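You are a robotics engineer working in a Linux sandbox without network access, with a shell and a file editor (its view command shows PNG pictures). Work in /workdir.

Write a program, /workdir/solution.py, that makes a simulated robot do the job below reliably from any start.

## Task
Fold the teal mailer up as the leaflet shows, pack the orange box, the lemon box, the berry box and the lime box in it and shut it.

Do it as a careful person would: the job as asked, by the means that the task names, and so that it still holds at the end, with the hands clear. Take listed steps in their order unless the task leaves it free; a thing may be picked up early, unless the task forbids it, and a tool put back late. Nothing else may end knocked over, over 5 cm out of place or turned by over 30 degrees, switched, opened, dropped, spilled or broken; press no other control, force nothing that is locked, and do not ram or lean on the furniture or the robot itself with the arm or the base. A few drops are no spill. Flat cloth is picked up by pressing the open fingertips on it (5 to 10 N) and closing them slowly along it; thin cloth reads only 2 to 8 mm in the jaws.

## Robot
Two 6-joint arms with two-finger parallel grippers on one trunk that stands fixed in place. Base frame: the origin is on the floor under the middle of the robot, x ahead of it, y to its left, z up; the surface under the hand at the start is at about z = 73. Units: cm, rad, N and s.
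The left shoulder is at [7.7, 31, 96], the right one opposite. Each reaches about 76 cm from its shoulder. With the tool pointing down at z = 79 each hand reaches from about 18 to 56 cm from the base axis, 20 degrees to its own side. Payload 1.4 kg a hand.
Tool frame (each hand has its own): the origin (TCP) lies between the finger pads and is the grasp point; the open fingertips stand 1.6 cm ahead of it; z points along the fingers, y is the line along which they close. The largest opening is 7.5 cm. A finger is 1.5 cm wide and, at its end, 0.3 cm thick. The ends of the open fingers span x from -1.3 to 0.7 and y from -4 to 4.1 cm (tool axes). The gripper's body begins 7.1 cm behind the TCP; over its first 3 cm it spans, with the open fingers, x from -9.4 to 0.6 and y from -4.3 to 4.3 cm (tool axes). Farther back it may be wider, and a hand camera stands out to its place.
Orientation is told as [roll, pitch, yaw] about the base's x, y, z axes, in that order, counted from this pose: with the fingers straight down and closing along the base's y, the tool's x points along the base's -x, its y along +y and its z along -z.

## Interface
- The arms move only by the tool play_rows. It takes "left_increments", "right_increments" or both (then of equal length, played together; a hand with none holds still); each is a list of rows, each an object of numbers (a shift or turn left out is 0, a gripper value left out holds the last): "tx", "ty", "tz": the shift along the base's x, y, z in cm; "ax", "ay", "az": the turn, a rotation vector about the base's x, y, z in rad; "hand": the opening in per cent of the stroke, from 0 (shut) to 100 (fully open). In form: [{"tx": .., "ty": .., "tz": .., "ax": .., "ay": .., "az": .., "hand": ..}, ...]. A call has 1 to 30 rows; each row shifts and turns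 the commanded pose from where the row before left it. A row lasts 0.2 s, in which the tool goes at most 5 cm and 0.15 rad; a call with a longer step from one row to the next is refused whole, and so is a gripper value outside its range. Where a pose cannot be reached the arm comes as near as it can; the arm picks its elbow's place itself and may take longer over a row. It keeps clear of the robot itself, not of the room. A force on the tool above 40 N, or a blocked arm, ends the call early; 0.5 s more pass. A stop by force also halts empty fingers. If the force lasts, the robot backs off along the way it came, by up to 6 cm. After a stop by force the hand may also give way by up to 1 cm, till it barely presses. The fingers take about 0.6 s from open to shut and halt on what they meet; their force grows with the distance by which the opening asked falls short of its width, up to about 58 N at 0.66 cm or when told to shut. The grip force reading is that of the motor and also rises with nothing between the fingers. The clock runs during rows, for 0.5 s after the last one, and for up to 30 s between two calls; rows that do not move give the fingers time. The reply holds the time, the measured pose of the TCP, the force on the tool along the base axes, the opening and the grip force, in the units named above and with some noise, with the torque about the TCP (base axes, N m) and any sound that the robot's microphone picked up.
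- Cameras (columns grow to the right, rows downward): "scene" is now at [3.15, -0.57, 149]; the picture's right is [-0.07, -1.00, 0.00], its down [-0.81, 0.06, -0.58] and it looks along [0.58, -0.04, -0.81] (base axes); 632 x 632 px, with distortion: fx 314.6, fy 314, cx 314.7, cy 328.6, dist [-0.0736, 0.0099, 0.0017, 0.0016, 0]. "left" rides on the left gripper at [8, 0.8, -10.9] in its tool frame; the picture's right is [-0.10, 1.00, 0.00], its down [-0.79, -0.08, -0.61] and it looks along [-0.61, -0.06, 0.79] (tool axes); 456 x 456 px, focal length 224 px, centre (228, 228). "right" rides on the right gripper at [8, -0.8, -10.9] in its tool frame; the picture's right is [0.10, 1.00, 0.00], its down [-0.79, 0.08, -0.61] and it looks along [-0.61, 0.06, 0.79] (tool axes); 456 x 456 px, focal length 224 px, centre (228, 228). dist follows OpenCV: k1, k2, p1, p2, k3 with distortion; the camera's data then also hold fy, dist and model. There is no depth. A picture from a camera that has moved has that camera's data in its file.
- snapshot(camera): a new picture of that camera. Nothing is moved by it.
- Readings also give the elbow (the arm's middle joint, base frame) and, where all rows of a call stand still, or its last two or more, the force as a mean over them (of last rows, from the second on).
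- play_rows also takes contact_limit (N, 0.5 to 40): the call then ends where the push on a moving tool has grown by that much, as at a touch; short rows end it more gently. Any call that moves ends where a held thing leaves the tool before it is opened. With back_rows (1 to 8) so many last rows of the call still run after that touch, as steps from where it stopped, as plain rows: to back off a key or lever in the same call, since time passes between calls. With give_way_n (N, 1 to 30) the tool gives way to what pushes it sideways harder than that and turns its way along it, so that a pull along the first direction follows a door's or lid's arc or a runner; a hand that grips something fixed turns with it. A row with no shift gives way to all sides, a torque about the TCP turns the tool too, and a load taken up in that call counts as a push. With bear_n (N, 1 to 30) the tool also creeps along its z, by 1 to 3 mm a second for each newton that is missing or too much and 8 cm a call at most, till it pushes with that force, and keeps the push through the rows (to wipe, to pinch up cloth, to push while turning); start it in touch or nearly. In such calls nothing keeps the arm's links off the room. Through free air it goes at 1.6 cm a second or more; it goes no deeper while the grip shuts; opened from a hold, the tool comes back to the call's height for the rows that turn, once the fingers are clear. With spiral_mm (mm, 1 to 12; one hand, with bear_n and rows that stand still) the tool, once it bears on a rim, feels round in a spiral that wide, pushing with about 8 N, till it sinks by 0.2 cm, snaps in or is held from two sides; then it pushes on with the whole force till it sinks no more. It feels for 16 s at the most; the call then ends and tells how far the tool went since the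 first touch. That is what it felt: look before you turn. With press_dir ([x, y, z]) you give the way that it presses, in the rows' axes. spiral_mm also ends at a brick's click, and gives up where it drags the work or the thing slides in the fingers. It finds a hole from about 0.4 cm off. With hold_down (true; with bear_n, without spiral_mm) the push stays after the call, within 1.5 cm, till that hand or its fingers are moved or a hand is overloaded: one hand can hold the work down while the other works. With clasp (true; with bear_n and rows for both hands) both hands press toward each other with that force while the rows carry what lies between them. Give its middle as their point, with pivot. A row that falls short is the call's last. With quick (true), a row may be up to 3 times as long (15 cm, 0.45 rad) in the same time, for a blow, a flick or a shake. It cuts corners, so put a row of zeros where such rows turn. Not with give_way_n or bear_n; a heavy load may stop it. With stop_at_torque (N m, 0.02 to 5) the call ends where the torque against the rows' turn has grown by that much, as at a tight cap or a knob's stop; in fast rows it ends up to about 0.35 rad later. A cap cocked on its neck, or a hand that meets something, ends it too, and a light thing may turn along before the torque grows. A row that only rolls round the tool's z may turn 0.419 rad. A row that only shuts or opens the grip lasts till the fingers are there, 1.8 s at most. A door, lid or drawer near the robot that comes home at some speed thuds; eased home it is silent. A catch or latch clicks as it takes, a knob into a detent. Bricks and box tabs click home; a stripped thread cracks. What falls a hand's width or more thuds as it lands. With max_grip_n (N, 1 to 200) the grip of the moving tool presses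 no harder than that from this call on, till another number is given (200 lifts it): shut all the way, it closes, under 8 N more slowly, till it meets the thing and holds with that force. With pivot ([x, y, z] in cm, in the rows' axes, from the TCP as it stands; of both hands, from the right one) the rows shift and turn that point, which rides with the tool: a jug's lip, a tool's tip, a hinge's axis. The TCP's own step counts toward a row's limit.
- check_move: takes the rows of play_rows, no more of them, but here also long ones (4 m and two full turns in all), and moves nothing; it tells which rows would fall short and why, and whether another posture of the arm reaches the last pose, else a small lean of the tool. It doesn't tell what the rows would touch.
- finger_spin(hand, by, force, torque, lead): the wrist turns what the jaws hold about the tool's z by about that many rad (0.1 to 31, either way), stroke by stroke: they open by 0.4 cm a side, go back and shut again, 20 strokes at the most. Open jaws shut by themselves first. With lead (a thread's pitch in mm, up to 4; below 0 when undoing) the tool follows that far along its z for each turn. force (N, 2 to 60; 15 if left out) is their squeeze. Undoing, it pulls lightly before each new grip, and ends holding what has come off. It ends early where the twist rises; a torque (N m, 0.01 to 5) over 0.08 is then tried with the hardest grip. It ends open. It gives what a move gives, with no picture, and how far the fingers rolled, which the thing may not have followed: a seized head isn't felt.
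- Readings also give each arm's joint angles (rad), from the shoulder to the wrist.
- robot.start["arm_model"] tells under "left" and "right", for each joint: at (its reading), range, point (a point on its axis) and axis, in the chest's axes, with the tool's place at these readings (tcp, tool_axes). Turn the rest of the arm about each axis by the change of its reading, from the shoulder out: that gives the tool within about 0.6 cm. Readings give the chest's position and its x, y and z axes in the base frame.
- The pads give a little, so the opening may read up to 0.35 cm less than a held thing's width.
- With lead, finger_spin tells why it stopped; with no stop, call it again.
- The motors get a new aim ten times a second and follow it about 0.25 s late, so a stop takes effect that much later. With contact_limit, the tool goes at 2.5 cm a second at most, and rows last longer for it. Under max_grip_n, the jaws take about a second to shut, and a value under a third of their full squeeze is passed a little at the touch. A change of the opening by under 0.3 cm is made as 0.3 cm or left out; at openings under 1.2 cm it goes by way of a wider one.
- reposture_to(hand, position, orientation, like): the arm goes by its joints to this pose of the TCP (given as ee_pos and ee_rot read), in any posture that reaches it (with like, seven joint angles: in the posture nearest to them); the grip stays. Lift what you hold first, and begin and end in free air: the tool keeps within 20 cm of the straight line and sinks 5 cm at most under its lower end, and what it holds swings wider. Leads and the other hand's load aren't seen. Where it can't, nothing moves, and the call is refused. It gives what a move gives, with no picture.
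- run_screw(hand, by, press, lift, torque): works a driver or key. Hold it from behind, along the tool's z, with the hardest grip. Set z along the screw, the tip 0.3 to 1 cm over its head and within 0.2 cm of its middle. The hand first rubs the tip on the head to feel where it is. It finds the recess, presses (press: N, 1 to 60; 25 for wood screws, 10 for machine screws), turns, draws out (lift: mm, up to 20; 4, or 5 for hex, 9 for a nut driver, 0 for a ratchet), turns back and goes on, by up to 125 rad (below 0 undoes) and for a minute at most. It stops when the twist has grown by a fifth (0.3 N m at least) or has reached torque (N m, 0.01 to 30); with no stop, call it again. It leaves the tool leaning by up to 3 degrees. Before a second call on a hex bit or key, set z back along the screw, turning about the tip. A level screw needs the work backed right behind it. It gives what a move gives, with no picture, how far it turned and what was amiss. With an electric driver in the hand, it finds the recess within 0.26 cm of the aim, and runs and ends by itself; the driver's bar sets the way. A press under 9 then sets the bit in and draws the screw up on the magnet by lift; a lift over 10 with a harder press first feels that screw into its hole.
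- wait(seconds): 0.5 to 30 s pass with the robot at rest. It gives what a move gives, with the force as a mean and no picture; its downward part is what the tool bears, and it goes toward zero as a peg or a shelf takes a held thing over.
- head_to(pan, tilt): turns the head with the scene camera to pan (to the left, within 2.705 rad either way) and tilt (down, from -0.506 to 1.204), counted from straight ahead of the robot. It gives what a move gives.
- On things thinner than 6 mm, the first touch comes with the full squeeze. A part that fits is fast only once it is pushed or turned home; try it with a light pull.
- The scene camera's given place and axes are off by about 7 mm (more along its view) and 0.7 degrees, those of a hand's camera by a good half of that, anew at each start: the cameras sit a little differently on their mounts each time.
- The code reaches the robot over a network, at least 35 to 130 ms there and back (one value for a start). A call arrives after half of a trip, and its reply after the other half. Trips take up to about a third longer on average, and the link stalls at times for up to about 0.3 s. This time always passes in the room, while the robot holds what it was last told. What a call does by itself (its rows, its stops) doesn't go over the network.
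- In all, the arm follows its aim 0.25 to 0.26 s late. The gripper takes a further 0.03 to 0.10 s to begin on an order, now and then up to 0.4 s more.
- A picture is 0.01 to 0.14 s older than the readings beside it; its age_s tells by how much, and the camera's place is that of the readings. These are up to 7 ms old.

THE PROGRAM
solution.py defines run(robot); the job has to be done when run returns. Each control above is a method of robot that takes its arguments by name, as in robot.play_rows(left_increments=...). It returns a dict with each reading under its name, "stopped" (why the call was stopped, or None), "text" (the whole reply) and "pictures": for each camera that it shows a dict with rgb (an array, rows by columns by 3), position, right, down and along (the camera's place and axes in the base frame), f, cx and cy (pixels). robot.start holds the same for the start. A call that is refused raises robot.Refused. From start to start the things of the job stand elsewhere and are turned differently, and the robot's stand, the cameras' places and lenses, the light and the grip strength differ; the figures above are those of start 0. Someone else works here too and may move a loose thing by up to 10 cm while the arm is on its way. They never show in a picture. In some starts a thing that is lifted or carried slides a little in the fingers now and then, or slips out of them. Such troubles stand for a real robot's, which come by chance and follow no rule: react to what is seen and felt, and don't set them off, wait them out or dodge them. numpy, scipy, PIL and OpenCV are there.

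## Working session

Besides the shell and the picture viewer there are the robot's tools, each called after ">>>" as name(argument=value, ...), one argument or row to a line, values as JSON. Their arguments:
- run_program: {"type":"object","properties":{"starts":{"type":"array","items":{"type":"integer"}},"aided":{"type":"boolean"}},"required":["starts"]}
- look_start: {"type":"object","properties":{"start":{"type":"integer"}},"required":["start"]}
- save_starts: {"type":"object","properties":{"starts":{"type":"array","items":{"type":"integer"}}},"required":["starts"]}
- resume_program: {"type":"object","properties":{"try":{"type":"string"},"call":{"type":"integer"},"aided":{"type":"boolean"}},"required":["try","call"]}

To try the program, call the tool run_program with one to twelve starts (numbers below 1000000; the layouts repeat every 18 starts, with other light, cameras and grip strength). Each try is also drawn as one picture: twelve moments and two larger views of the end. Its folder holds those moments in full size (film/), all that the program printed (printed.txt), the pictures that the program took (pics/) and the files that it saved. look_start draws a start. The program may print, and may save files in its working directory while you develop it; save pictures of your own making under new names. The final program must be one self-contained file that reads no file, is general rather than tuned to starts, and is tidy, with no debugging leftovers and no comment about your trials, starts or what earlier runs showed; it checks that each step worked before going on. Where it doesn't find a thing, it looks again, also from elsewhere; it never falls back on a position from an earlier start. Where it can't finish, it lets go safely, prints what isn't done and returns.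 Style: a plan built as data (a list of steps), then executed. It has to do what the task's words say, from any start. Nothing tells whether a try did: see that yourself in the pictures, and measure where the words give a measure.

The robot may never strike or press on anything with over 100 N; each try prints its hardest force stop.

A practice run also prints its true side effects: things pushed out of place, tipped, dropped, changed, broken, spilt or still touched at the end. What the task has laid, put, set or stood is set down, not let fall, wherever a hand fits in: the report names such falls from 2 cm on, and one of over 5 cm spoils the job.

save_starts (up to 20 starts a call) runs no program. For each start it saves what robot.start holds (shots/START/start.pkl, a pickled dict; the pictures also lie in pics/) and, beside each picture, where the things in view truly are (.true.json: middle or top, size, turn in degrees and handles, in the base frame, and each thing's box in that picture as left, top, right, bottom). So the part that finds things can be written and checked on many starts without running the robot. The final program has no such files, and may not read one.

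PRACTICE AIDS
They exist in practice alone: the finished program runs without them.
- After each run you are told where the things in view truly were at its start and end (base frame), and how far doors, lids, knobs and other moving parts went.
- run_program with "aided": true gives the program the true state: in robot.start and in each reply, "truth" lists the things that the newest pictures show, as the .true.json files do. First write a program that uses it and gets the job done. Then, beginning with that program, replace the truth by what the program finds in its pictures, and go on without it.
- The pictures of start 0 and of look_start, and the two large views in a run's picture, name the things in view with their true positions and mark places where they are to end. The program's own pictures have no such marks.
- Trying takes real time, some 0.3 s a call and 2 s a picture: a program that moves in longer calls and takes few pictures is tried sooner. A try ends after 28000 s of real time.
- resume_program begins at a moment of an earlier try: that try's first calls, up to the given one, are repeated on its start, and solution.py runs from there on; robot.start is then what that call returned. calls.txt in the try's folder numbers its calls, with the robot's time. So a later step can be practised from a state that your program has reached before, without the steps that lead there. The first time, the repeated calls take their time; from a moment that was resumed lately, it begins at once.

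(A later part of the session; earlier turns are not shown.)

```bash
cd /workdir && cat runs/126_start3/log.txt | cut -c1-200 
```

```text
== 13 c406
[c406 t809] latch_side right
   427 r 7.4,0.5,0.4 e0.1,-0.2,-0.1 o2.6 F2,-5,6 x=42.3 y=2.6 yaw=-89 ro=90 rr=102 ri=56
   429 r 7.3,0.6,1.1 e-0.1,-0.1,-0.2 o2.6 F-2,1,0 x=42.3 y=2.6 yaw=-89 ro=90 rr=101 ri=56
   431 r 7.2,0.7,1.4 e-0.1,-0.1,0.1 o2.6 F-2,2,0 x=42.3 y=2.6 yaw=-89 ro=89 rr=100 ri=54
   433 r 7.1,0.6,1.3 e-0.2,-0.2,0.0 o2.6 F3,-2,1 x=42.3 y=2.6 yaw=-89 ro=89 rr=100 ri=54
   435 r 7.3,0.7,1.3 e-0.0,-0.1,0.0 o2.6 F2,-3,1 x=42.3 y=2.6 yaw=-89 ro=89 rr=100 ri=54
   437 r 8.3,0.9,1.6 e0.2,0.2,0.3 o0.6 F-2,0,-1 x=42.3 y=2.6 yaw=-89 ro=90 rr=72 ri=108
   439 r 8.3,0.9,1.6 e0.2,0.1,0.3 o0.6 F-1,1,1 x=42.3 y=2.6 yaw=-89 ro=90 rr=73 ri=107
     STOP 440 stopped in row 7 (right hand): the arm was blocked; the comm ([42.13, -4.95, 75.44], [0.5, 0.7, 1.4], 0.62)
     heard 440 click
   442 l -3.7,-0.1,0.0 e-0.4,-0.5,-0.4 o0.0 F-2,-3,18 x=42.4 y=2.6 yaw=-89 ro=90 rr=92 ri=89
   444 r 8.4,0.3,2.8 e0.3,-0.4,-0.6 o1.6 F1,0,-1 x=42.4 y=2.6 yaw=-89 ro=89 rr=90 ri=89
   446 r 8.4,-4.2,8.0 e0.3,-0.6,-0.9 o2.5 F-1,1,-0 x=42.4 y=2.6 yaw=-89 ro=89 rr=90 ri=89
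   448 l -5.6,-4.7,7.2 e-0.4,-0.6,-0.0 o0.0 F0,1,-1 x=42.4 y=2.6 yaw=-89 ro=89 rr=90 ri=89
   450 l -19.6,-3.7,15.9 e-0.4,-0.3,-0.4 o7.5 F1,-2,-2 x=42.4 y=2.6 yaw=-89 ro=89 rr=90 ri=89
   452 r 20.1,-4.7,15.8 e0.3,-0.5,-0.6 o7.5 F-0,-1,-3 x=42.4 y=2.6 yaw=-89 ro=89 rr=90 ri=89
     -> front=93 back=90 lid=-2 tuck=2 lfe=94 lbe=82 lw=-2 rfe=87 rbe=94 ro=86 rr=89 ri=89 x=42.5 y=2.3 yaw=-88 ERR lfe+6
== 14 c455
[c455 t869] lift_edge left inner
  o7.50 z-0.33 a0  o6.84 z-0.34 a0  o6.34 z-0.73 a9  o6.25 z-0.52 a16  o5.17 z-0.47 a22  o7.46 z0.00 a14     -> lfe=84 lbe=79 lr=8 li=8 rfe=90 rbe=90 ro=90 y=1.8 ERR lfe-4 lr+7 li-6
[c471 t898] latch_side left
   473 r 5.8,-4.8,5.6 e0.5,-0.9,-1.2 o0.0 F2,-0,1 x=42.4 y=2.1 yaw=-89 ro=89 rr=90 ri=89
   476 r 5.8,-4.5,5.1 e-2.6,2.1,3.6 o0.0 F3,-4,10 x=50.1 y=6.7 yaw=-93 ro=90 rr=90 ri=89
   478 r 5.9,-4.6,4.9 e-2.6,2.1,3.4 o0.0 F3,-5,17 x=50.1 y=6.8 yaw=-93 ro=90 rr=90 ri=89
   480 r 5.9,-4.6,4.8 e-2.5,2.2,3.4 o0.0 F3,-5,19 x=50.2 y=6.8 yaw=-93 ro=90 rr=90 ri=89
   482 r 5.9,-4.6,4.8 e-2.5,2.2,3.4 o0.0 F2,-5,16 x=50.2 y=6.8 yaw=-93 ro=90 rr=90 ri=89
     STOP 483 stopped in row 5 (right hand): the arm was blocked (hand on  ([44.83, 1.85, 80.02], [-1.2, -1.7, 2.5], 0.0)
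     !! c483 a move was cut short: stopped in row 5 (right hand): the arm 
   488 r 24.6,-12.1,16.4 e0.0,0.1,0.1 o7.5 F0,-1,-2 x=51.6 y=6.8 yaw=-92 rr=90 li=14
     -> front=90 lfe=86 lo=0 lr=9 li=9 x=51.7 y=6.6 yaw=-92 ERR lr+8 li-4
[c491 t918] slide upright
     -> front=92 rw=3 x=41.5 y=2.0 yaw=-90 ERR lr+8 li-4
[c501 t939] latch_side left
   503 r 5.2,-4.0,6.4 e0.1,-0.1,-0.4 o0.0 F1,-2,1 x=41.4 y=2.2 yaw=-90 ro=89 rr=90 ri=89
   506 r 3.1,0.7,1.5 e-0.2,0.2,0.1 o0.0 F1,-3,0 x=41.4 y=2.2 yaw=-90 ro=89 rr=90 ri=89
   508 r 3.3,0.5,1.3 e0.0,-0.0,-0.1 o0.0 F-2,1,1 x=41.4 y=2.2 yaw=-90 ro=89 rr=90 ri=89
   510 r 3.4,0.3,1.2 e0.1,-0.2,-0.2 o0.0 F-1,1,0 x=41.4 y=2.2 yaw=-90 ro=89 rr=90 ri=89
   512 r 3.4,0.5,1.3 e0.1,-0.1,-0.1 o0.0 F1,-1,-1 x=41.4 y=2.2 yaw=-90 ro=89 rr=90 ri=89
   514 r 3.7,0.1,0.1 e0.3,-0.4,-0.4 o0.0 F1,-3,18 x=41.5 y=2.3 yaw=-90 ro=89 rr=90 ri=89
   530 l -7.2,0.7,0.3 e0.1,-0.0,-0.2 o2.4 F-1,-2,3 x=41.5 y=2.3 yaw=-90 ro=89 rr=90 ri=89 lo=90 lr=102 li=58
   532 l -7.1,0.9,1.2 e0.2,0.1,0.1 o2.5 F1,0,-3 x=41.5 y=2.3 yaw=-90 ro=89 rr=90 ri=89 lo=90 lr=101 li=55
   534 l -7.0,0.8,1.4 e0.2,0.0,0.2 o2.4 F1,2,-1 x=41.5 y=2.3 yaw=-90 ro=89 rr=90 ri=89 lo=89 lr=101 li=54
   536 l -7.0,0.8,1.4 e0.2,0.1,0.2 o2.4 F0,-2,2 x=41.5 y=2.3 yaw=-90 ro=89 rr=90 ri=89 lo=89 lr=101 li=54
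   538 l -7.2,0.9,1.3 e0.1,0.1,0.1 o2.4 F-1,-1,1 x=41.5 y=2.3 yaw=-90 ro=89 rr=90 ri=89 lo=89 lr=101 li=55
   540 l -8.0,0.9,1.4 e0.0,0.1,0.2 o0.6 F1,-1,-2 x=41.5 y=2.3 yaw=-90 ro=89 rr=90 ri=89 lo=90 lr=73 li=108
   542 l -8.1,0.9,1.4 e-0.0,0.1,0.2 o0.6 F2,0,0 x=41.5 y=2.3 yaw=-90 ro=89 rr=90 ri=89 lo=90 lr=73 li=107
     STOP 543 stopped in row 7 (left hand): the arm was blocked; the comma ([41.2, 10.67, 74.45], [0.2, -0.5, -0.4], 0.62)
     heard 543 click
   545 r 3.7,-0.1,-0.0 e0.2,-0.3,-0.5 o0.0 F3,-4,22 x=41.7 y=2.4 yaw=-90 ro=89 rr=90 ri=89 lo=90 lr=96 li=84
   547 l -8.4,0.1,3.0 e-0.5,-0.5,-0.4 o1.6 F-1,-1,-2 x=41.7 y=2.4 yaw=-90 ro=89 rr=90 ri=89 lo=90 lr=95 li=84
   549 l -8.3,-4.4,8.4 e-0.4,-0.6,-0.4 o2.5 F1,2,-1 x=41.7 y=2.4 yaw=-90 ro=89 rr=90 ri=89 lo=90 lr=95 li=84
   551 r 5.8,-4.7,6.6 e0.4,-0.6,-0.6 o0.0 F-2,2,-2 x=41.6 y=2.4 yaw=-90 ro=89 rr=90 ri=89 lo=90 lr=95 li=84
   553 r 20.2,-3.3,15.7 e0.5,-0.3,-0.6 o7.5 F-0,-1,-3 x=41.6 y=2.4 yaw=-90 lo=90 lr=95 li=84
   555 l -19.8,-3.3,15.9 e-0.4,-0.4,-0.4 o7.5 F1,1,-0 x=41.6 y=2.4 yaw=-90 ro=89 rr=90 ri=89 lo=90 lr=95 li=84
     -> lid=-0 lfe=94 lbe=93 lo=85 lr=87 li=87 ERR lfe+4 lo-5 lr-8
   560 l -39.2,-15.0,25.7 e-0.3,-0.5,-0.3 o7.5 F1,-1,-2 r 43.5,-15.2,25.4 e0.4,-0.5,-0.6 o7.5 F0,1,0 x=41.6 y=2.4 yaw=-90 lo=90 lr=95 li=84
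```

```bash
cd /workdir; wc -l src/*.py dev/*; cat src/a_geom.py src/c_robot.py
```

```text
   194 src/a_geom.py
   162 src/b_vision.py
   138 src/b_wstate.py
   134 src/b_xboxes.py
   324 src/c_robot.py
    53 src/d_cal.py
    81 src/d_watch.py
   482 src/e_job.py
   175 src/f_pack.py
   127 src/g_plan.py
    28 dev/an2.py
    47 dev/base.py
    29 dev/cal0.py
     8 dev/crop.py
    72 dev/dbg.py
    15 dev/dims.py
    66 dev/dry.py
    25 dev/e1.py
    30 dev/e2.py
    20 dev/e3.py
    28 dev/e4.py
    36 dev/e5.py
    32 dev/e6.py
    22 dev/e7.py
     6 dev/ed.py
     9 dev/film.py
    72 dev/fit0.py
     7 dev/geo.py
    86 dev/harness.py
    37 dev/job.py
    20 dev/k.py
    45 dev/lab.py
    10 dev/layouts.py
    63 dev/lib0.py
    14 dev/mk.sh
    99 dev/off.py
    26 dev/park.py
     9 dev/peek.py
    21 dev/peek2.py
    13 dev/peek3.py
    38 dev/rec.py
     8 dev/show.py
    12 dev/sum.py
    18 dev/t_find.py
    20 dev/util.py
    28 dev/x1.py
    28 dev/x10.py
    11 dev/x2.py
    24 dev/x3.py
    15 dev/x4.py
    43 dev/x5.py
    26 dev/x6.py
    29 dev/x7.py
    31 dev/x8.py
   103 dev/x9.py
  3299 total
import copy
import itertools
import re
from collections import namedtuple
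from contextlib import contextmanager, suppress

import cv2
import numpy as np
from scipy.ndimage import map_coordinates
from scipy.optimize import least_squares
from scipy.spatial import cKDTree
from scipy.spatial.transform import Rotation

SIDES = {"left": -1, "right": 1}        # sign of each hand's side along the mailer's length
TABLE_Z = 73.0
UP = np.array([0.0, 0.0, 1.0])


class Trouble(Exception):
    """A step could not be done."""


# ---------------------------------------------------------------- geometry

def turn(vector):
    return cv2.Rodrigues(np.asarray(vector, float))[0]


def turn_vector(matrix):
    return Rotation.from_matrix(matrix).as_rotvec()


def about(axis, degrees):
    return turn(np.asarray(axis, float) * np.radians(degrees))


def unit(vector):
    vector = np.asarray(vector, float)
    return vector / np.linalg.norm(vector, axis=-1, keepdims=True)


def wrap(degrees, period=360.0):
    return (degrees + period / 2) % period - period / 2


FINGERS_DOWN = np.diag([-1.0, 1.0, -1.0])


def read_rotation(angles):
    return Rotation.from_euler("xyz", angles).as_matrix() @ FINGERS_DOWN


# ---------------------------------------------------------------- the mailer
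# Flat coordinates (cm): u along the floor's length, v toward the lid, w out of the inner face.

CARD = 0.16
WALL = 5.0              # height of the walls
HALF_V = 4.89           # creases of the front and back wall
EAR_U = 8.05            # creases of the ears
SIDE_U = 8.28           # creases of the outer side walls
LID_U = 7.46            # creases of the lid's wings
LID = 9.58              # depth of the lid


def _panels():
    """name: (parent, point on the crease, crease axis, outline), parents first."""
    def both(half):
        return half + [(-u, v) for u, v in reversed(half)]

    notch = [(1.1 * np.cos(a), -9.9 + 1.05 * np.sin(a)) for a in np.radians([70, 35, 0])]
    panels = {
        "floor": (None, (0, 0), (1, 0), both([(SIDE_U, -HALF_V), (SIDE_U, HALF_V)])),
        "front": ("floor", (0, -HALF_V), (-1, 0), both(notch + [(EAR_U, -9.9), (EAR_U, -HALF_V)])),
        "back": ("floor", (0, HALF_V), (1, 0), both([(EAR_U, HALF_V), (EAR_U, 9.89)])),
        "lid": ("back", (0, 9.89), (1, 0), both([(LID_U, 9.89), (LID_U, 19.47)])),
        "tuck": ("lid", (0, 19.47), (1, 0),
                 both([(7.0, 19.47), (7.0, 22.0), (6.75, 22.95), (6.0, 23.7), (5.0, 23.95)])),
    }
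    ear = [(EAR_U, 5.08), (12.15, 5.08), (12.5, 5.45), (12.5, 8.05), (10.2, 9.6), (EAR_U, 9.72)]
    right = {
        "front ear": ("front", EAR_U, [(u, -v) for u, v in reversed(ear)]),
        "back ear": ("back", EAR_U, ear),
        "outer": ("floor", SIDE_U, [(SIDE_U, -4.9), (13.29, -4.9), (13.29, 4.9), (SIDE_U, 4.9)]),
        "rim": ("{} outer", 13.29, [(13.29, -4.65), (13.76, -4.65), (13.76, 4.65), (13.29, 4.65)]),
        "inner": ("{} rim", 13.76, [(13.76, -4.62), (18.58, -4.32), (18.58, 4.32), (13.76, 4.62)]),
        "wing": ("lid", LID_U, [(LID_U, 10.0), (8.7, 10.5), (9.7, 11.3), (10.7, 12.5),
                                (11.58, 14.1), (11.58, 17.6), (LID_U, 19.0)]),
    }
    for side, s in SIDES.items():
        for name, (parent, crease, outline) in right.items():
            outline = [(s * u, v) for u, v in outline][::s]
            panels[f"{side} {name}"] = (parent.format(side), (s * crease, 0), (0, -s), outline)
    return {name: (parent, np.r_[point, 0.0], np.r_[axis, 0.0], np.c_[outline, np.zeros(len(outline))])
            for name, (parent, point, axis, outline) in panels.items()}


PANELS = _panels()
PLACE = ("x", "y", "yaw")


class Mailer:
    """Where the mailer lies (x, y, yaw) and how far each crease is folded, all angles in degrees."""

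    def __init__(self, values):
        self.values = {name: 0.0 for name in PANELS if name != "floor"} | values

    def __getitem__(self, key):
        return self.values[key]

    def but(self, changes):
        return Mailer(self.values | changes)

    def moved(self, keys, steps):
        return self.but({key: self[key] + step for key, step in zip(keys, steps)})

    @property
    def axes(self):
        return about(UP, self["yaw"])

    @property
    def origin(self):
        return np.array([self["x"], self["y"], TABLE_Z])

    def place(self, point):
        """From the mailer's axes (u, v, height over the table) to the base frame."""
        return np.asarray(point, float) @ self.axes.T + self.origin

    def local(self, point):
        return (np.asarray(point, float) - self.origin) @ self.axes

    def frames(self):
        """For each panel, the rotation and shift that take its flat coordinates to the base frame."""
        frames = {"floor": (self.axes, self.origin + UP * CARD / 2)}
        for name, (parent, point, axis, _) in PANELS.items():
            if parent:
                rot, shift = frames[parent]
                fold = about(axis, self[name])
                frames[name] = (rot @ fold, shift + rot @ (point - fold @ point))
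        return frames

    def outlines(self):
        return {name: PANELS[name][3] @ rot.T + shift for name, (rot, shift) in self.frames().items()}


# ---------------------------------------------------------------- arm kinematics

JOINTS = [0, 1, 3, 4, 5, 6]


class Chain:
    """The six joints of one arm."""

    def __init__(self, start, side):
        model = start["arm_model"][side]
        chest = np.array(start["chest position"], float)
        self.zero = np.array(model["at"])[JOINTS]
        self.limits = np.array(model["range"])[JOINTS]
        self.points = np.array(model["point"])[JOINTS] + chest
        self.axes = unit(np.array(model["axis"])[JOINTS])
        self.tcp = np.array(model["tcp"]) + chest
        self.tool = Rotation.from_matrix(np.array(model["tool_axes"]).T).as_matrix()

    def adjusted(self, offsets, shift, tilt):
        """This chain with offsets in its joints, and with its shoulder shifted and tilted."""
        chain, rot, shoulder = copy.copy(self), turn(np.r_[tilt, 0.0]), self.points[0]
        chain.zero, chain.axes, chain.tool = self.zero - offsets, self.axes @ rot.T, rot @ self.tool
        chain.points, chain.tcp = ((p - shoulder) @ rot.T + shoulder + shift for p in (self.points, self.tcp))
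        return chain

    def links(self, q):
        """The TCP, the tool's axes, and a point and the direction of each joint's axis."""
        rot, shift, points, axes = np.eye(3), np.zeros(3), [], []
        for point, axis, angle in zip(self.points, self.axes, q - self.zero):
            points.append(rot @ point + shift)
            axes.append(rot @ axis)
            step = turn(axis * angle)
            shift = shift + rot @ (point - step @ point)
            rot = rot @ step
        return rot @ self.tcp + shift, rot @ self.tool, np.array(points), np.array(axes)

    def pose(self, q):
        return self.links(q)[:2]

    def solve(self, position, rotation, q, lever=20.0):
        """Joint angles near q for a pose, and by how much (cm) they miss it."""
        for _ in range(60):
            tcp, tool, points, axes = self.links(q)
            miss = np.r_[position - tcp, lever * cv2.Rodrigues(rotation @ tool.T)[0].ravel()]
            if np.linalg.norm(miss) < 0.005:
                break
            jac = np.vstack([np.cross(axes, tcp - points).T, lever * axes.T])
            step = np.linalg.solve(jac.T @ jac + 0.5 * np.eye(6), jac.T @ miss)
            q = q + step * min(1.0, 0.4 / np.abs(step).max())
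        return q, np.linalg.norm(miss)


# ---------------------------------------------------------------- the arms

TIP = np.array([0.0, 0.0, 1.6])                 # end of the shut fingers, tool frame
STROKE = 7.5
STIFFNESS = np.array([80.0, 70.0, 80.0, 10.0, 10.0, 10.0])              # N m / rad
FRICTION = np.array([0.004, 0.014, 0.0125, 0.009, 0.007, 0.0065])       # rad that a joint trails by
BACKLASH = np.array([0.0025, 0.001, 0.001, 0.001, 0.0017, 0.0015])      # rad that a link trails its motor by
SAG = np.array([0.0, -0.005, 0.003, 0.003, 0.0, 0.0])
BODY_LIMITS = (([0.0, 0.0, -21.6], 23.0), ([10.0, 0.0, -12.5], 18.5))   # wrist and camera: least x
LEAST_ELBOW = 0.35                                                      # rad; a straighter arm is too soft
MIDDLE = np.array([0.6, 0.6, 1.6, 0.9, 1.57, 0.0])                      # a posture to start searches from


class Pose:
    """Where the fingertip is to be, the tool's axes, and the force (N) and torque (N cm) it is to exert there.

    pace is the way (cm) per row on the straight line to this pose; with None the joints swing straight there.
    """

    def __init__(self, tip, axes, force=(0, 0, 0), opening=None, pace=2.0):
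        self.tip, self.axes, self.opening, self.pace = np.array(tip, float), axes, opening, pace
        self.force = np.r_[force, np.zeros(6 - len(force))]

    def shifted(self, shift, force=(0, 0, 0), opening=None, pace=2.0):
        return Pose(self.tip + shift, self.axes, force, opening, pace)

    @property
    def room(self):
        """How much nearer to the robot's chest the wrist and the camera may come."""
        return min((self.tip + self.axes @ point)[0] - least for point, least in BODY_LIMITS)

    def backed(self, way):
        """This pose drawn back along the fingers, as far as the robot's chest allows."""
        shift = -way * self.axes[:, 2]
        shift[0] = max(shift[0], min(-self.room, 0))
        return self.shifted(shift, opening=self.opening)

    def swung(self):
        return self.shifted(0, opening=self.opening, pace=None)

    def toward(self, other, share):
        axes = turn(share * turn_vector(other.axes @ self.axes.T)) @ self.axes
        return Pose(self.tip + share * (other.tip - self.tip), axes,
                    self.force + share * (other.force - self.force), other.opening)

    def rows_to(self, other, pace):
        """How many rows the way to another pose takes."""
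        angle = np.linalg.norm(turn_vector(other.axes @ self.axes.T))
        return max(np.linalg.norm(other.tip - self.tip) / pace, angle / min(0.13, 0.04 + 0.045 * pace),
                   np.linalg.norm(other.force[:3] - self.force[:3]) / 8)


class Arm:
    """One arm: its calibration, its readings and what it was last told."""

    def __init__(self, start, side):
        self.side, self.chain = side, Chain(start, side)
        self.true, self.mount, self.limits = self.chain, np.zeros(6), self.chain.limits.copy()
        self.limits[2, 0] = LEAST_ELBOW
        self.read(start)
        self.forget_aim()

    def read(self, reply):
        self.joints = np.array(reply[f"{self.side}_joint angles"], float)[JOINTS]
        self.opening = reply[f"{self.side}_opening"]
        self.told = (np.array(reply[f"{self.side}_ee_pos"], float), read_rotation(reply[f"{self.side}_ee_rot"]))

    def forget_aim(self):
        """Take the arm's present place for its aim, as the robot does after a stop."""
        self.aim = self.told
        self.wanted, self.lead, self.trim = self.joints.copy(), np.zeros(6), np.zeros(6)
        self.force = np.zeros(6)

    def pose_at(self, joints):
        tcp, axes = self.true.pose(joints)
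        return Pose(tcp + axes @ TIP, axes)

    @property
    def pose(self):
        return self.pose_at(self.joints)

    @property
    def goal(self):
        return self.pose_at(self.wanted).shifted(0, self.force)

    def solve(self, pose, near=None, margin=0.03):
        """The joint readings for a pose, or None where it is out of reach."""
        q, miss = self.true.solve(pose.tip - pose.axes @ TIP, pose.axes, MIDDLE if near is None else near)
        low, high = self.limits.T
        return q if miss < 0.05 and (q > low + margin).all() and (q < high - margin).all() else None

    def reaches(self, poses, margin=0.1):
        return all(pose.room > 0 and self.solve(pose, margin=margin) is not None for pose in poses)

    def easy_axes(self, points):
        """The most upright axes, the camera toward the shoulder, in which the fingertip gets to all the points."""
        away = np.mean(points, 0) - self.chain.points[0]
        yaw = np.degrees(np.arctan2(-away[1], -away[0]))
        for pitch in (0, 10, 20, 30, 38):
            axes = tool_axes(yaw, pitch)
            if self.reaches((Pose(point, axes) for point in points), 0.2):
                break
        return axes

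    def tip_jacobian(self, joints):
        tcp, tool, points, axes = self.true.links(joints)
        return np.c_[np.cross(axes, tcp + tool @ TIP - points), axes].T

    def track(self, poses):
        """(joints, force, opening) for each row of the way through the poses."""
        rows, last, joints = [], self.goal, self.wanted
        for pose in poses:
            if pose.pace is None:
                first, joints = joints, self.reach(pose)
                way = [self.pose_at(first + k / 8 * (joints - first)) for k in range(9)]
                count = 1 + int(8 * max(a.rows_to(b, 4.0) for a, b in zip(way, way[1:])))
                rows += [(first + k / count * (joints - first), pose.force, pose.opening) for k in range(1, count + 1)]
            else:
                count = 1 + int(last.rows_to(pose, pose.pace))
                for k in range(1, count + 1):
                    between = last.toward(pose, k / count)
                    joints = self.reach(between, joints)
                    rows.append((joints, between.force, between.opening))
            last = pose
        return rows

    def reach(self, pose, near=None):
        """The joint readings for a pose; at the end of a joint's range the hand leans a little instead."""
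        def misses(joints):
            reached = self.pose_at(joints)
            return np.r_[reached.tip - pose.tip, 2 * turn_vector(reached.axes @ pose.axes.T)]

        joints = self.solve(pose, near)
        if joints is None:
            low, high = self.limits.T + [[0.03], [-0.03]]
            guess, _ = self.true.solve(pose.tip - pose.axes @ TIP, pose.axes, MIDDLE if near is None else near)
            joints = least_squares(misses, np.clip(guess, low, high), bounds=(low, high), max_nfev=12).x
            if np.linalg.norm(misses(joints)) > 0.45:
                raise Trouble(f"the {self.side} hand cannot reach {pose.tip.round(1)}")
        return joints

    def advance(self, joints, force):
        """Move the aim so that the joints come to these angles against friction and a force; gives the step."""
        self.lead = np.clip(self.lead + 3 * (joints - self.wanted), -FRICTION, FRICTION)
        self.wanted, self.force = joints, force
        bend = self.tip_jacobian(joints).T @ force / 100 / STIFFNESS
        low, high = self.chain.limits.T
        aim = self.chain.pose(np.clip(joints + self.lead + self.trim + bend - SAG, low + 0.01, high - 0.01))
        return self.aim_at(aim)

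    def aim_at(self, aim):
        step = np.r_[aim[0] - self.aim[0], turn_vector(aim[1] @ self.aim[1].T)]
        self.aim = aim
        return step


def increments(step, parts, opening=None):
    """The rows that make a step (shift and turn) in equal parts."""
    row = dict(zip(("tx", "ty", "tz", "ax", "ay", "az"), map(float, step / parts)))
    return [row if opening is None else row | {"hand": float(np.clip(100 * opening / STROKE, 0, 100))}] * parts


def row_at(rows, share):
    """The row of (joints, force, opening) at a share of the way through a track."""
    place = max(share * len(rows) - 1, 0)
    (joints, force, _), after = rows[int(place)], rows[min(int(np.ceil(place)), len(rows) - 1)]
    return joints + place % 1 * (after[0] - joints), force + place % 1 * (after[1] - force), after[2]


class Rig:
    """The robot: moves the calibrated arms and takes pictures."""

    def __init__(self, robot):
        self.robot = robot
        self.arms = {side: Arm(robot.start, side) for side in SIDES}
        self.errors = np.zeros(40)          # of the scene camera and of both arms, as calibrated
        self.reply, self.clicks = robot.start, 0

    def take(self, reply):
        self.reply = reply
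        self.clicks += "click" in str(reply.get("heard"))
        for arm in self.arms.values():
            arm.read(reply)

    def play(self, tracks, holding=False, **options):
        """Play rows of (joints, force, opening), for one arm or for both at once."""
        count = max(len(rows) for rows in tracks.values())
        waiting = [{side: row_at(rows, (k + 1) / count) for side, rows in tracks.items()} for k in range(count)]
        while waiting:
            played, done = {side: [] for side in tracks}, []
            for number, rows in enumerate(waiting):
                if len(done) > 24:
                    break
                steps = {side: self.arms[side].advance(*row[:2]) for side, row in rows.items()}
                parts = 1 + int(max(max(np.linalg.norm(s[:3]) / 4.9, np.linalg.norm(s[3:]) / 0.148)
                                    for s in steps.values()))
                done += [number + 1] * parts
                for side, step in steps.items():
                    played[side] += increments(step, parts, rows[side][2])
            self.take(self.robot.play_rows(**{f"{side}_increments": rows for side, rows in played.items()}, **options))
            stop = self.reply["stopped"]
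            if stop:
                self.recover(tracks)
                if holding or "left the tool" not in stop:
                    for side in tracks:
                        self.arms[side].forget_aim()
                    raise Trouble(f"a move was cut short: {stop}")
                waiting = waiting[done[int(re.search(r"row (\d+)", stop).group(1)) - 1] - 1:]
            elif "out of reach" in self.reply["text"]:
                raise Trouble("a pose was out of reach")
            else:
                waiting = waiting[done[-1]:]

    def recover(self, moving):
        """A stop leaves both arms aiming at where they are: have one that stood still take up its push again."""
        for arm in self.arms.values():
            arm.aim = arm.told
        for side, arm in self.arms.items():
            if side not in moving and arm.force.any():
                self.play({side: [(arm.wanted, arm.force * share, None) for share in (0.5, 1)]})

    def move(self, side, *poses, **options):
        self.move_both({side: poses}, **options)

    def wait(self, seconds):
        self.take(self.robot.wait(seconds=seconds))

    def move_both(self, paths, **options):
        for side, poses in paths.items():
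            if poses[0].pace is None:
                self.arms[side].trim = np.zeros(6)
        self.play({side: self.arms[side].track(poses) for side, poses in paths.items()}, **options)

    def move_together(self, stages):
        """Move hands through lists of poses, stage by stage, so that they begin and end each stage at once."""
        for paths in zip(*stages.values()):
            self.move_both(dict(zip(stages, paths)))

    def settle(self, *sides, within=0.12, tries=3):
        """Take out what the free hands still miss their goals by."""
        for _ in range(tries):
            arms = [self.arms[side] for side in sides]
            arms = [arm for arm in arms if np.linalg.norm(arm.pose.tip - arm.goal.tip) > within]
            if not arms:
                return
            for arm in arms:
                miss = arm.wanted - arm.joints
                moving = np.abs(miss) > 0.0015
                arm.trim = np.clip(np.where(moving, arm.trim + miss * 0.8, arm.trim), -2 * FRICTION, 2 * FRICTION)
                arm.lead = np.where(moving & (miss * arm.lead < 0), 0.6 * FRICTION * np.sign(miss), arm.lead)
            self.play({arm.side: [(arm.wanted, arm.force, None)] for arm in arms})

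    def follow(self, side, poses):
        """Lead a hand through poses under a load, making up for each miss by force; gives the force added last."""
        extra = np.zeros(3)
        for pose in poses:
            pose.force[:3] += extra
            self.move(side, pose)
            extra = np.clip(extra + 1.3 * (pose.tip - self.arms[side].pose.tip), -3, 3)
        return extra

    def lower(self, side):
        """Let a hand down till it touches something."""
        way = self.arms[side].pose.tip[2] - TABLE_Z - 1.2
        self.take(self.robot.play_rows(**{f"{side}_increments": [{"tz": -way / 12}] * 12}, contact_limit=6))
        self.recover(SIDES)

    def free(self, side):
        """Ease off, open the jaws a little and draw a hand back from wherever it is."""
        arm = self.arms[side]
        rows = increments(arm.aim_at(arm.told), 8, arm.opening + 2) + increments(arm.pose.backed(8).tip - arm.pose.tip + 2 * UP, 5)
        self.take(self.robot.play_rows(**{f"{side}_increments": rows}))
        arm.forget_aim()
        if self.reply["stopped"]:
            self.recover([side])

    def aim_anew(self, side):
        """Have the robot take a free hand's place for its aim."""
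        self.arms[side].forget_aim()
        self.take(self.robot.reposture_to(hand=side, position=list(self.reply[f"{side}_ee_pos"]), like=list(
            self.reply[f"{side}_joint angles"]), orientation=list(self.reply[f"{side}_ee_rot"])))

    def look(self, camera):
        picture = self.robot.snapshot(camera=camera)["pictures"][camera]
        view = View(camera, picture)
        if camera in self.arms:
            view.ride_on(self.arms[camera])
        self.place_camera(view)
        return view

    def place_camera(self, view):
        """Put a view's camera where the calibration has it."""
        position, axes = view.told
        if view.camera in self.arms:
            arm = self.arms[view.camera]
            tcp, tool = arm.true.pose(view.joints)
            view.position, view.axes = tcp + tool @ (position + arm.mount[:3]), tool @ turn(arm.mount[3:]) @ axes
        else:
            view.position, view.axes = position + self.errors[:3], turn(self.errors[3:6]) @ axes


def tool_axes(yaw, pitch=0.0, lean=0.0, toward=0.0):
    """Fingers down with the camera on the side `yaw`, that side dipped by `pitch`, then leaned to point `toward`."""
    side = about(UP, toward) @ [1.0, 0.0, 0.0]
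    return about(np.cross(side, UP), lean) @ about(UP, yaw) @ about([0, 1, 0], pitch) @ np.diag([1.0, -1.0, -1.0])


class Stance:
    """A way to hold a hand at the mailer. Places and angles are written for the right hand, mirrored for the left."""

    def __init__(self, mailer, side, yaw=0.0, pitch=0.0, lean=0.0, toward=90.0):
        sign, axes = SIDES[side], tool_axes(yaw, pitch, lean, toward)
        self.origin, self.frame = mailer.origin, mailer.axes * [sign, 1, 1]
        self.axes = self.frame @ axes * [1, sign, 1]
        self.corner = 0.55 * np.clip(pitch / 10, -1, 1) * self.axes[:, 0]      # the fingertip's lower corner
        self.across = -self.frame @ axes[:, 1]

    def at(self, point, force=(0, 0, 0), opening=None, pace=2.0, finger=0.0):
        """The pose with the fingertip, or a finger that far along the jaws' line, at a point (u, v, height)."""
        lever, force = self.corner + finger * self.across, self.frame @ np.asarray(force, float)
        return Pose(self.origin + self.frame @ np.asarray(point, float) - lever, self.axes,
                    np.r_[force, np.cross(lever, force)], opening, pace)
```

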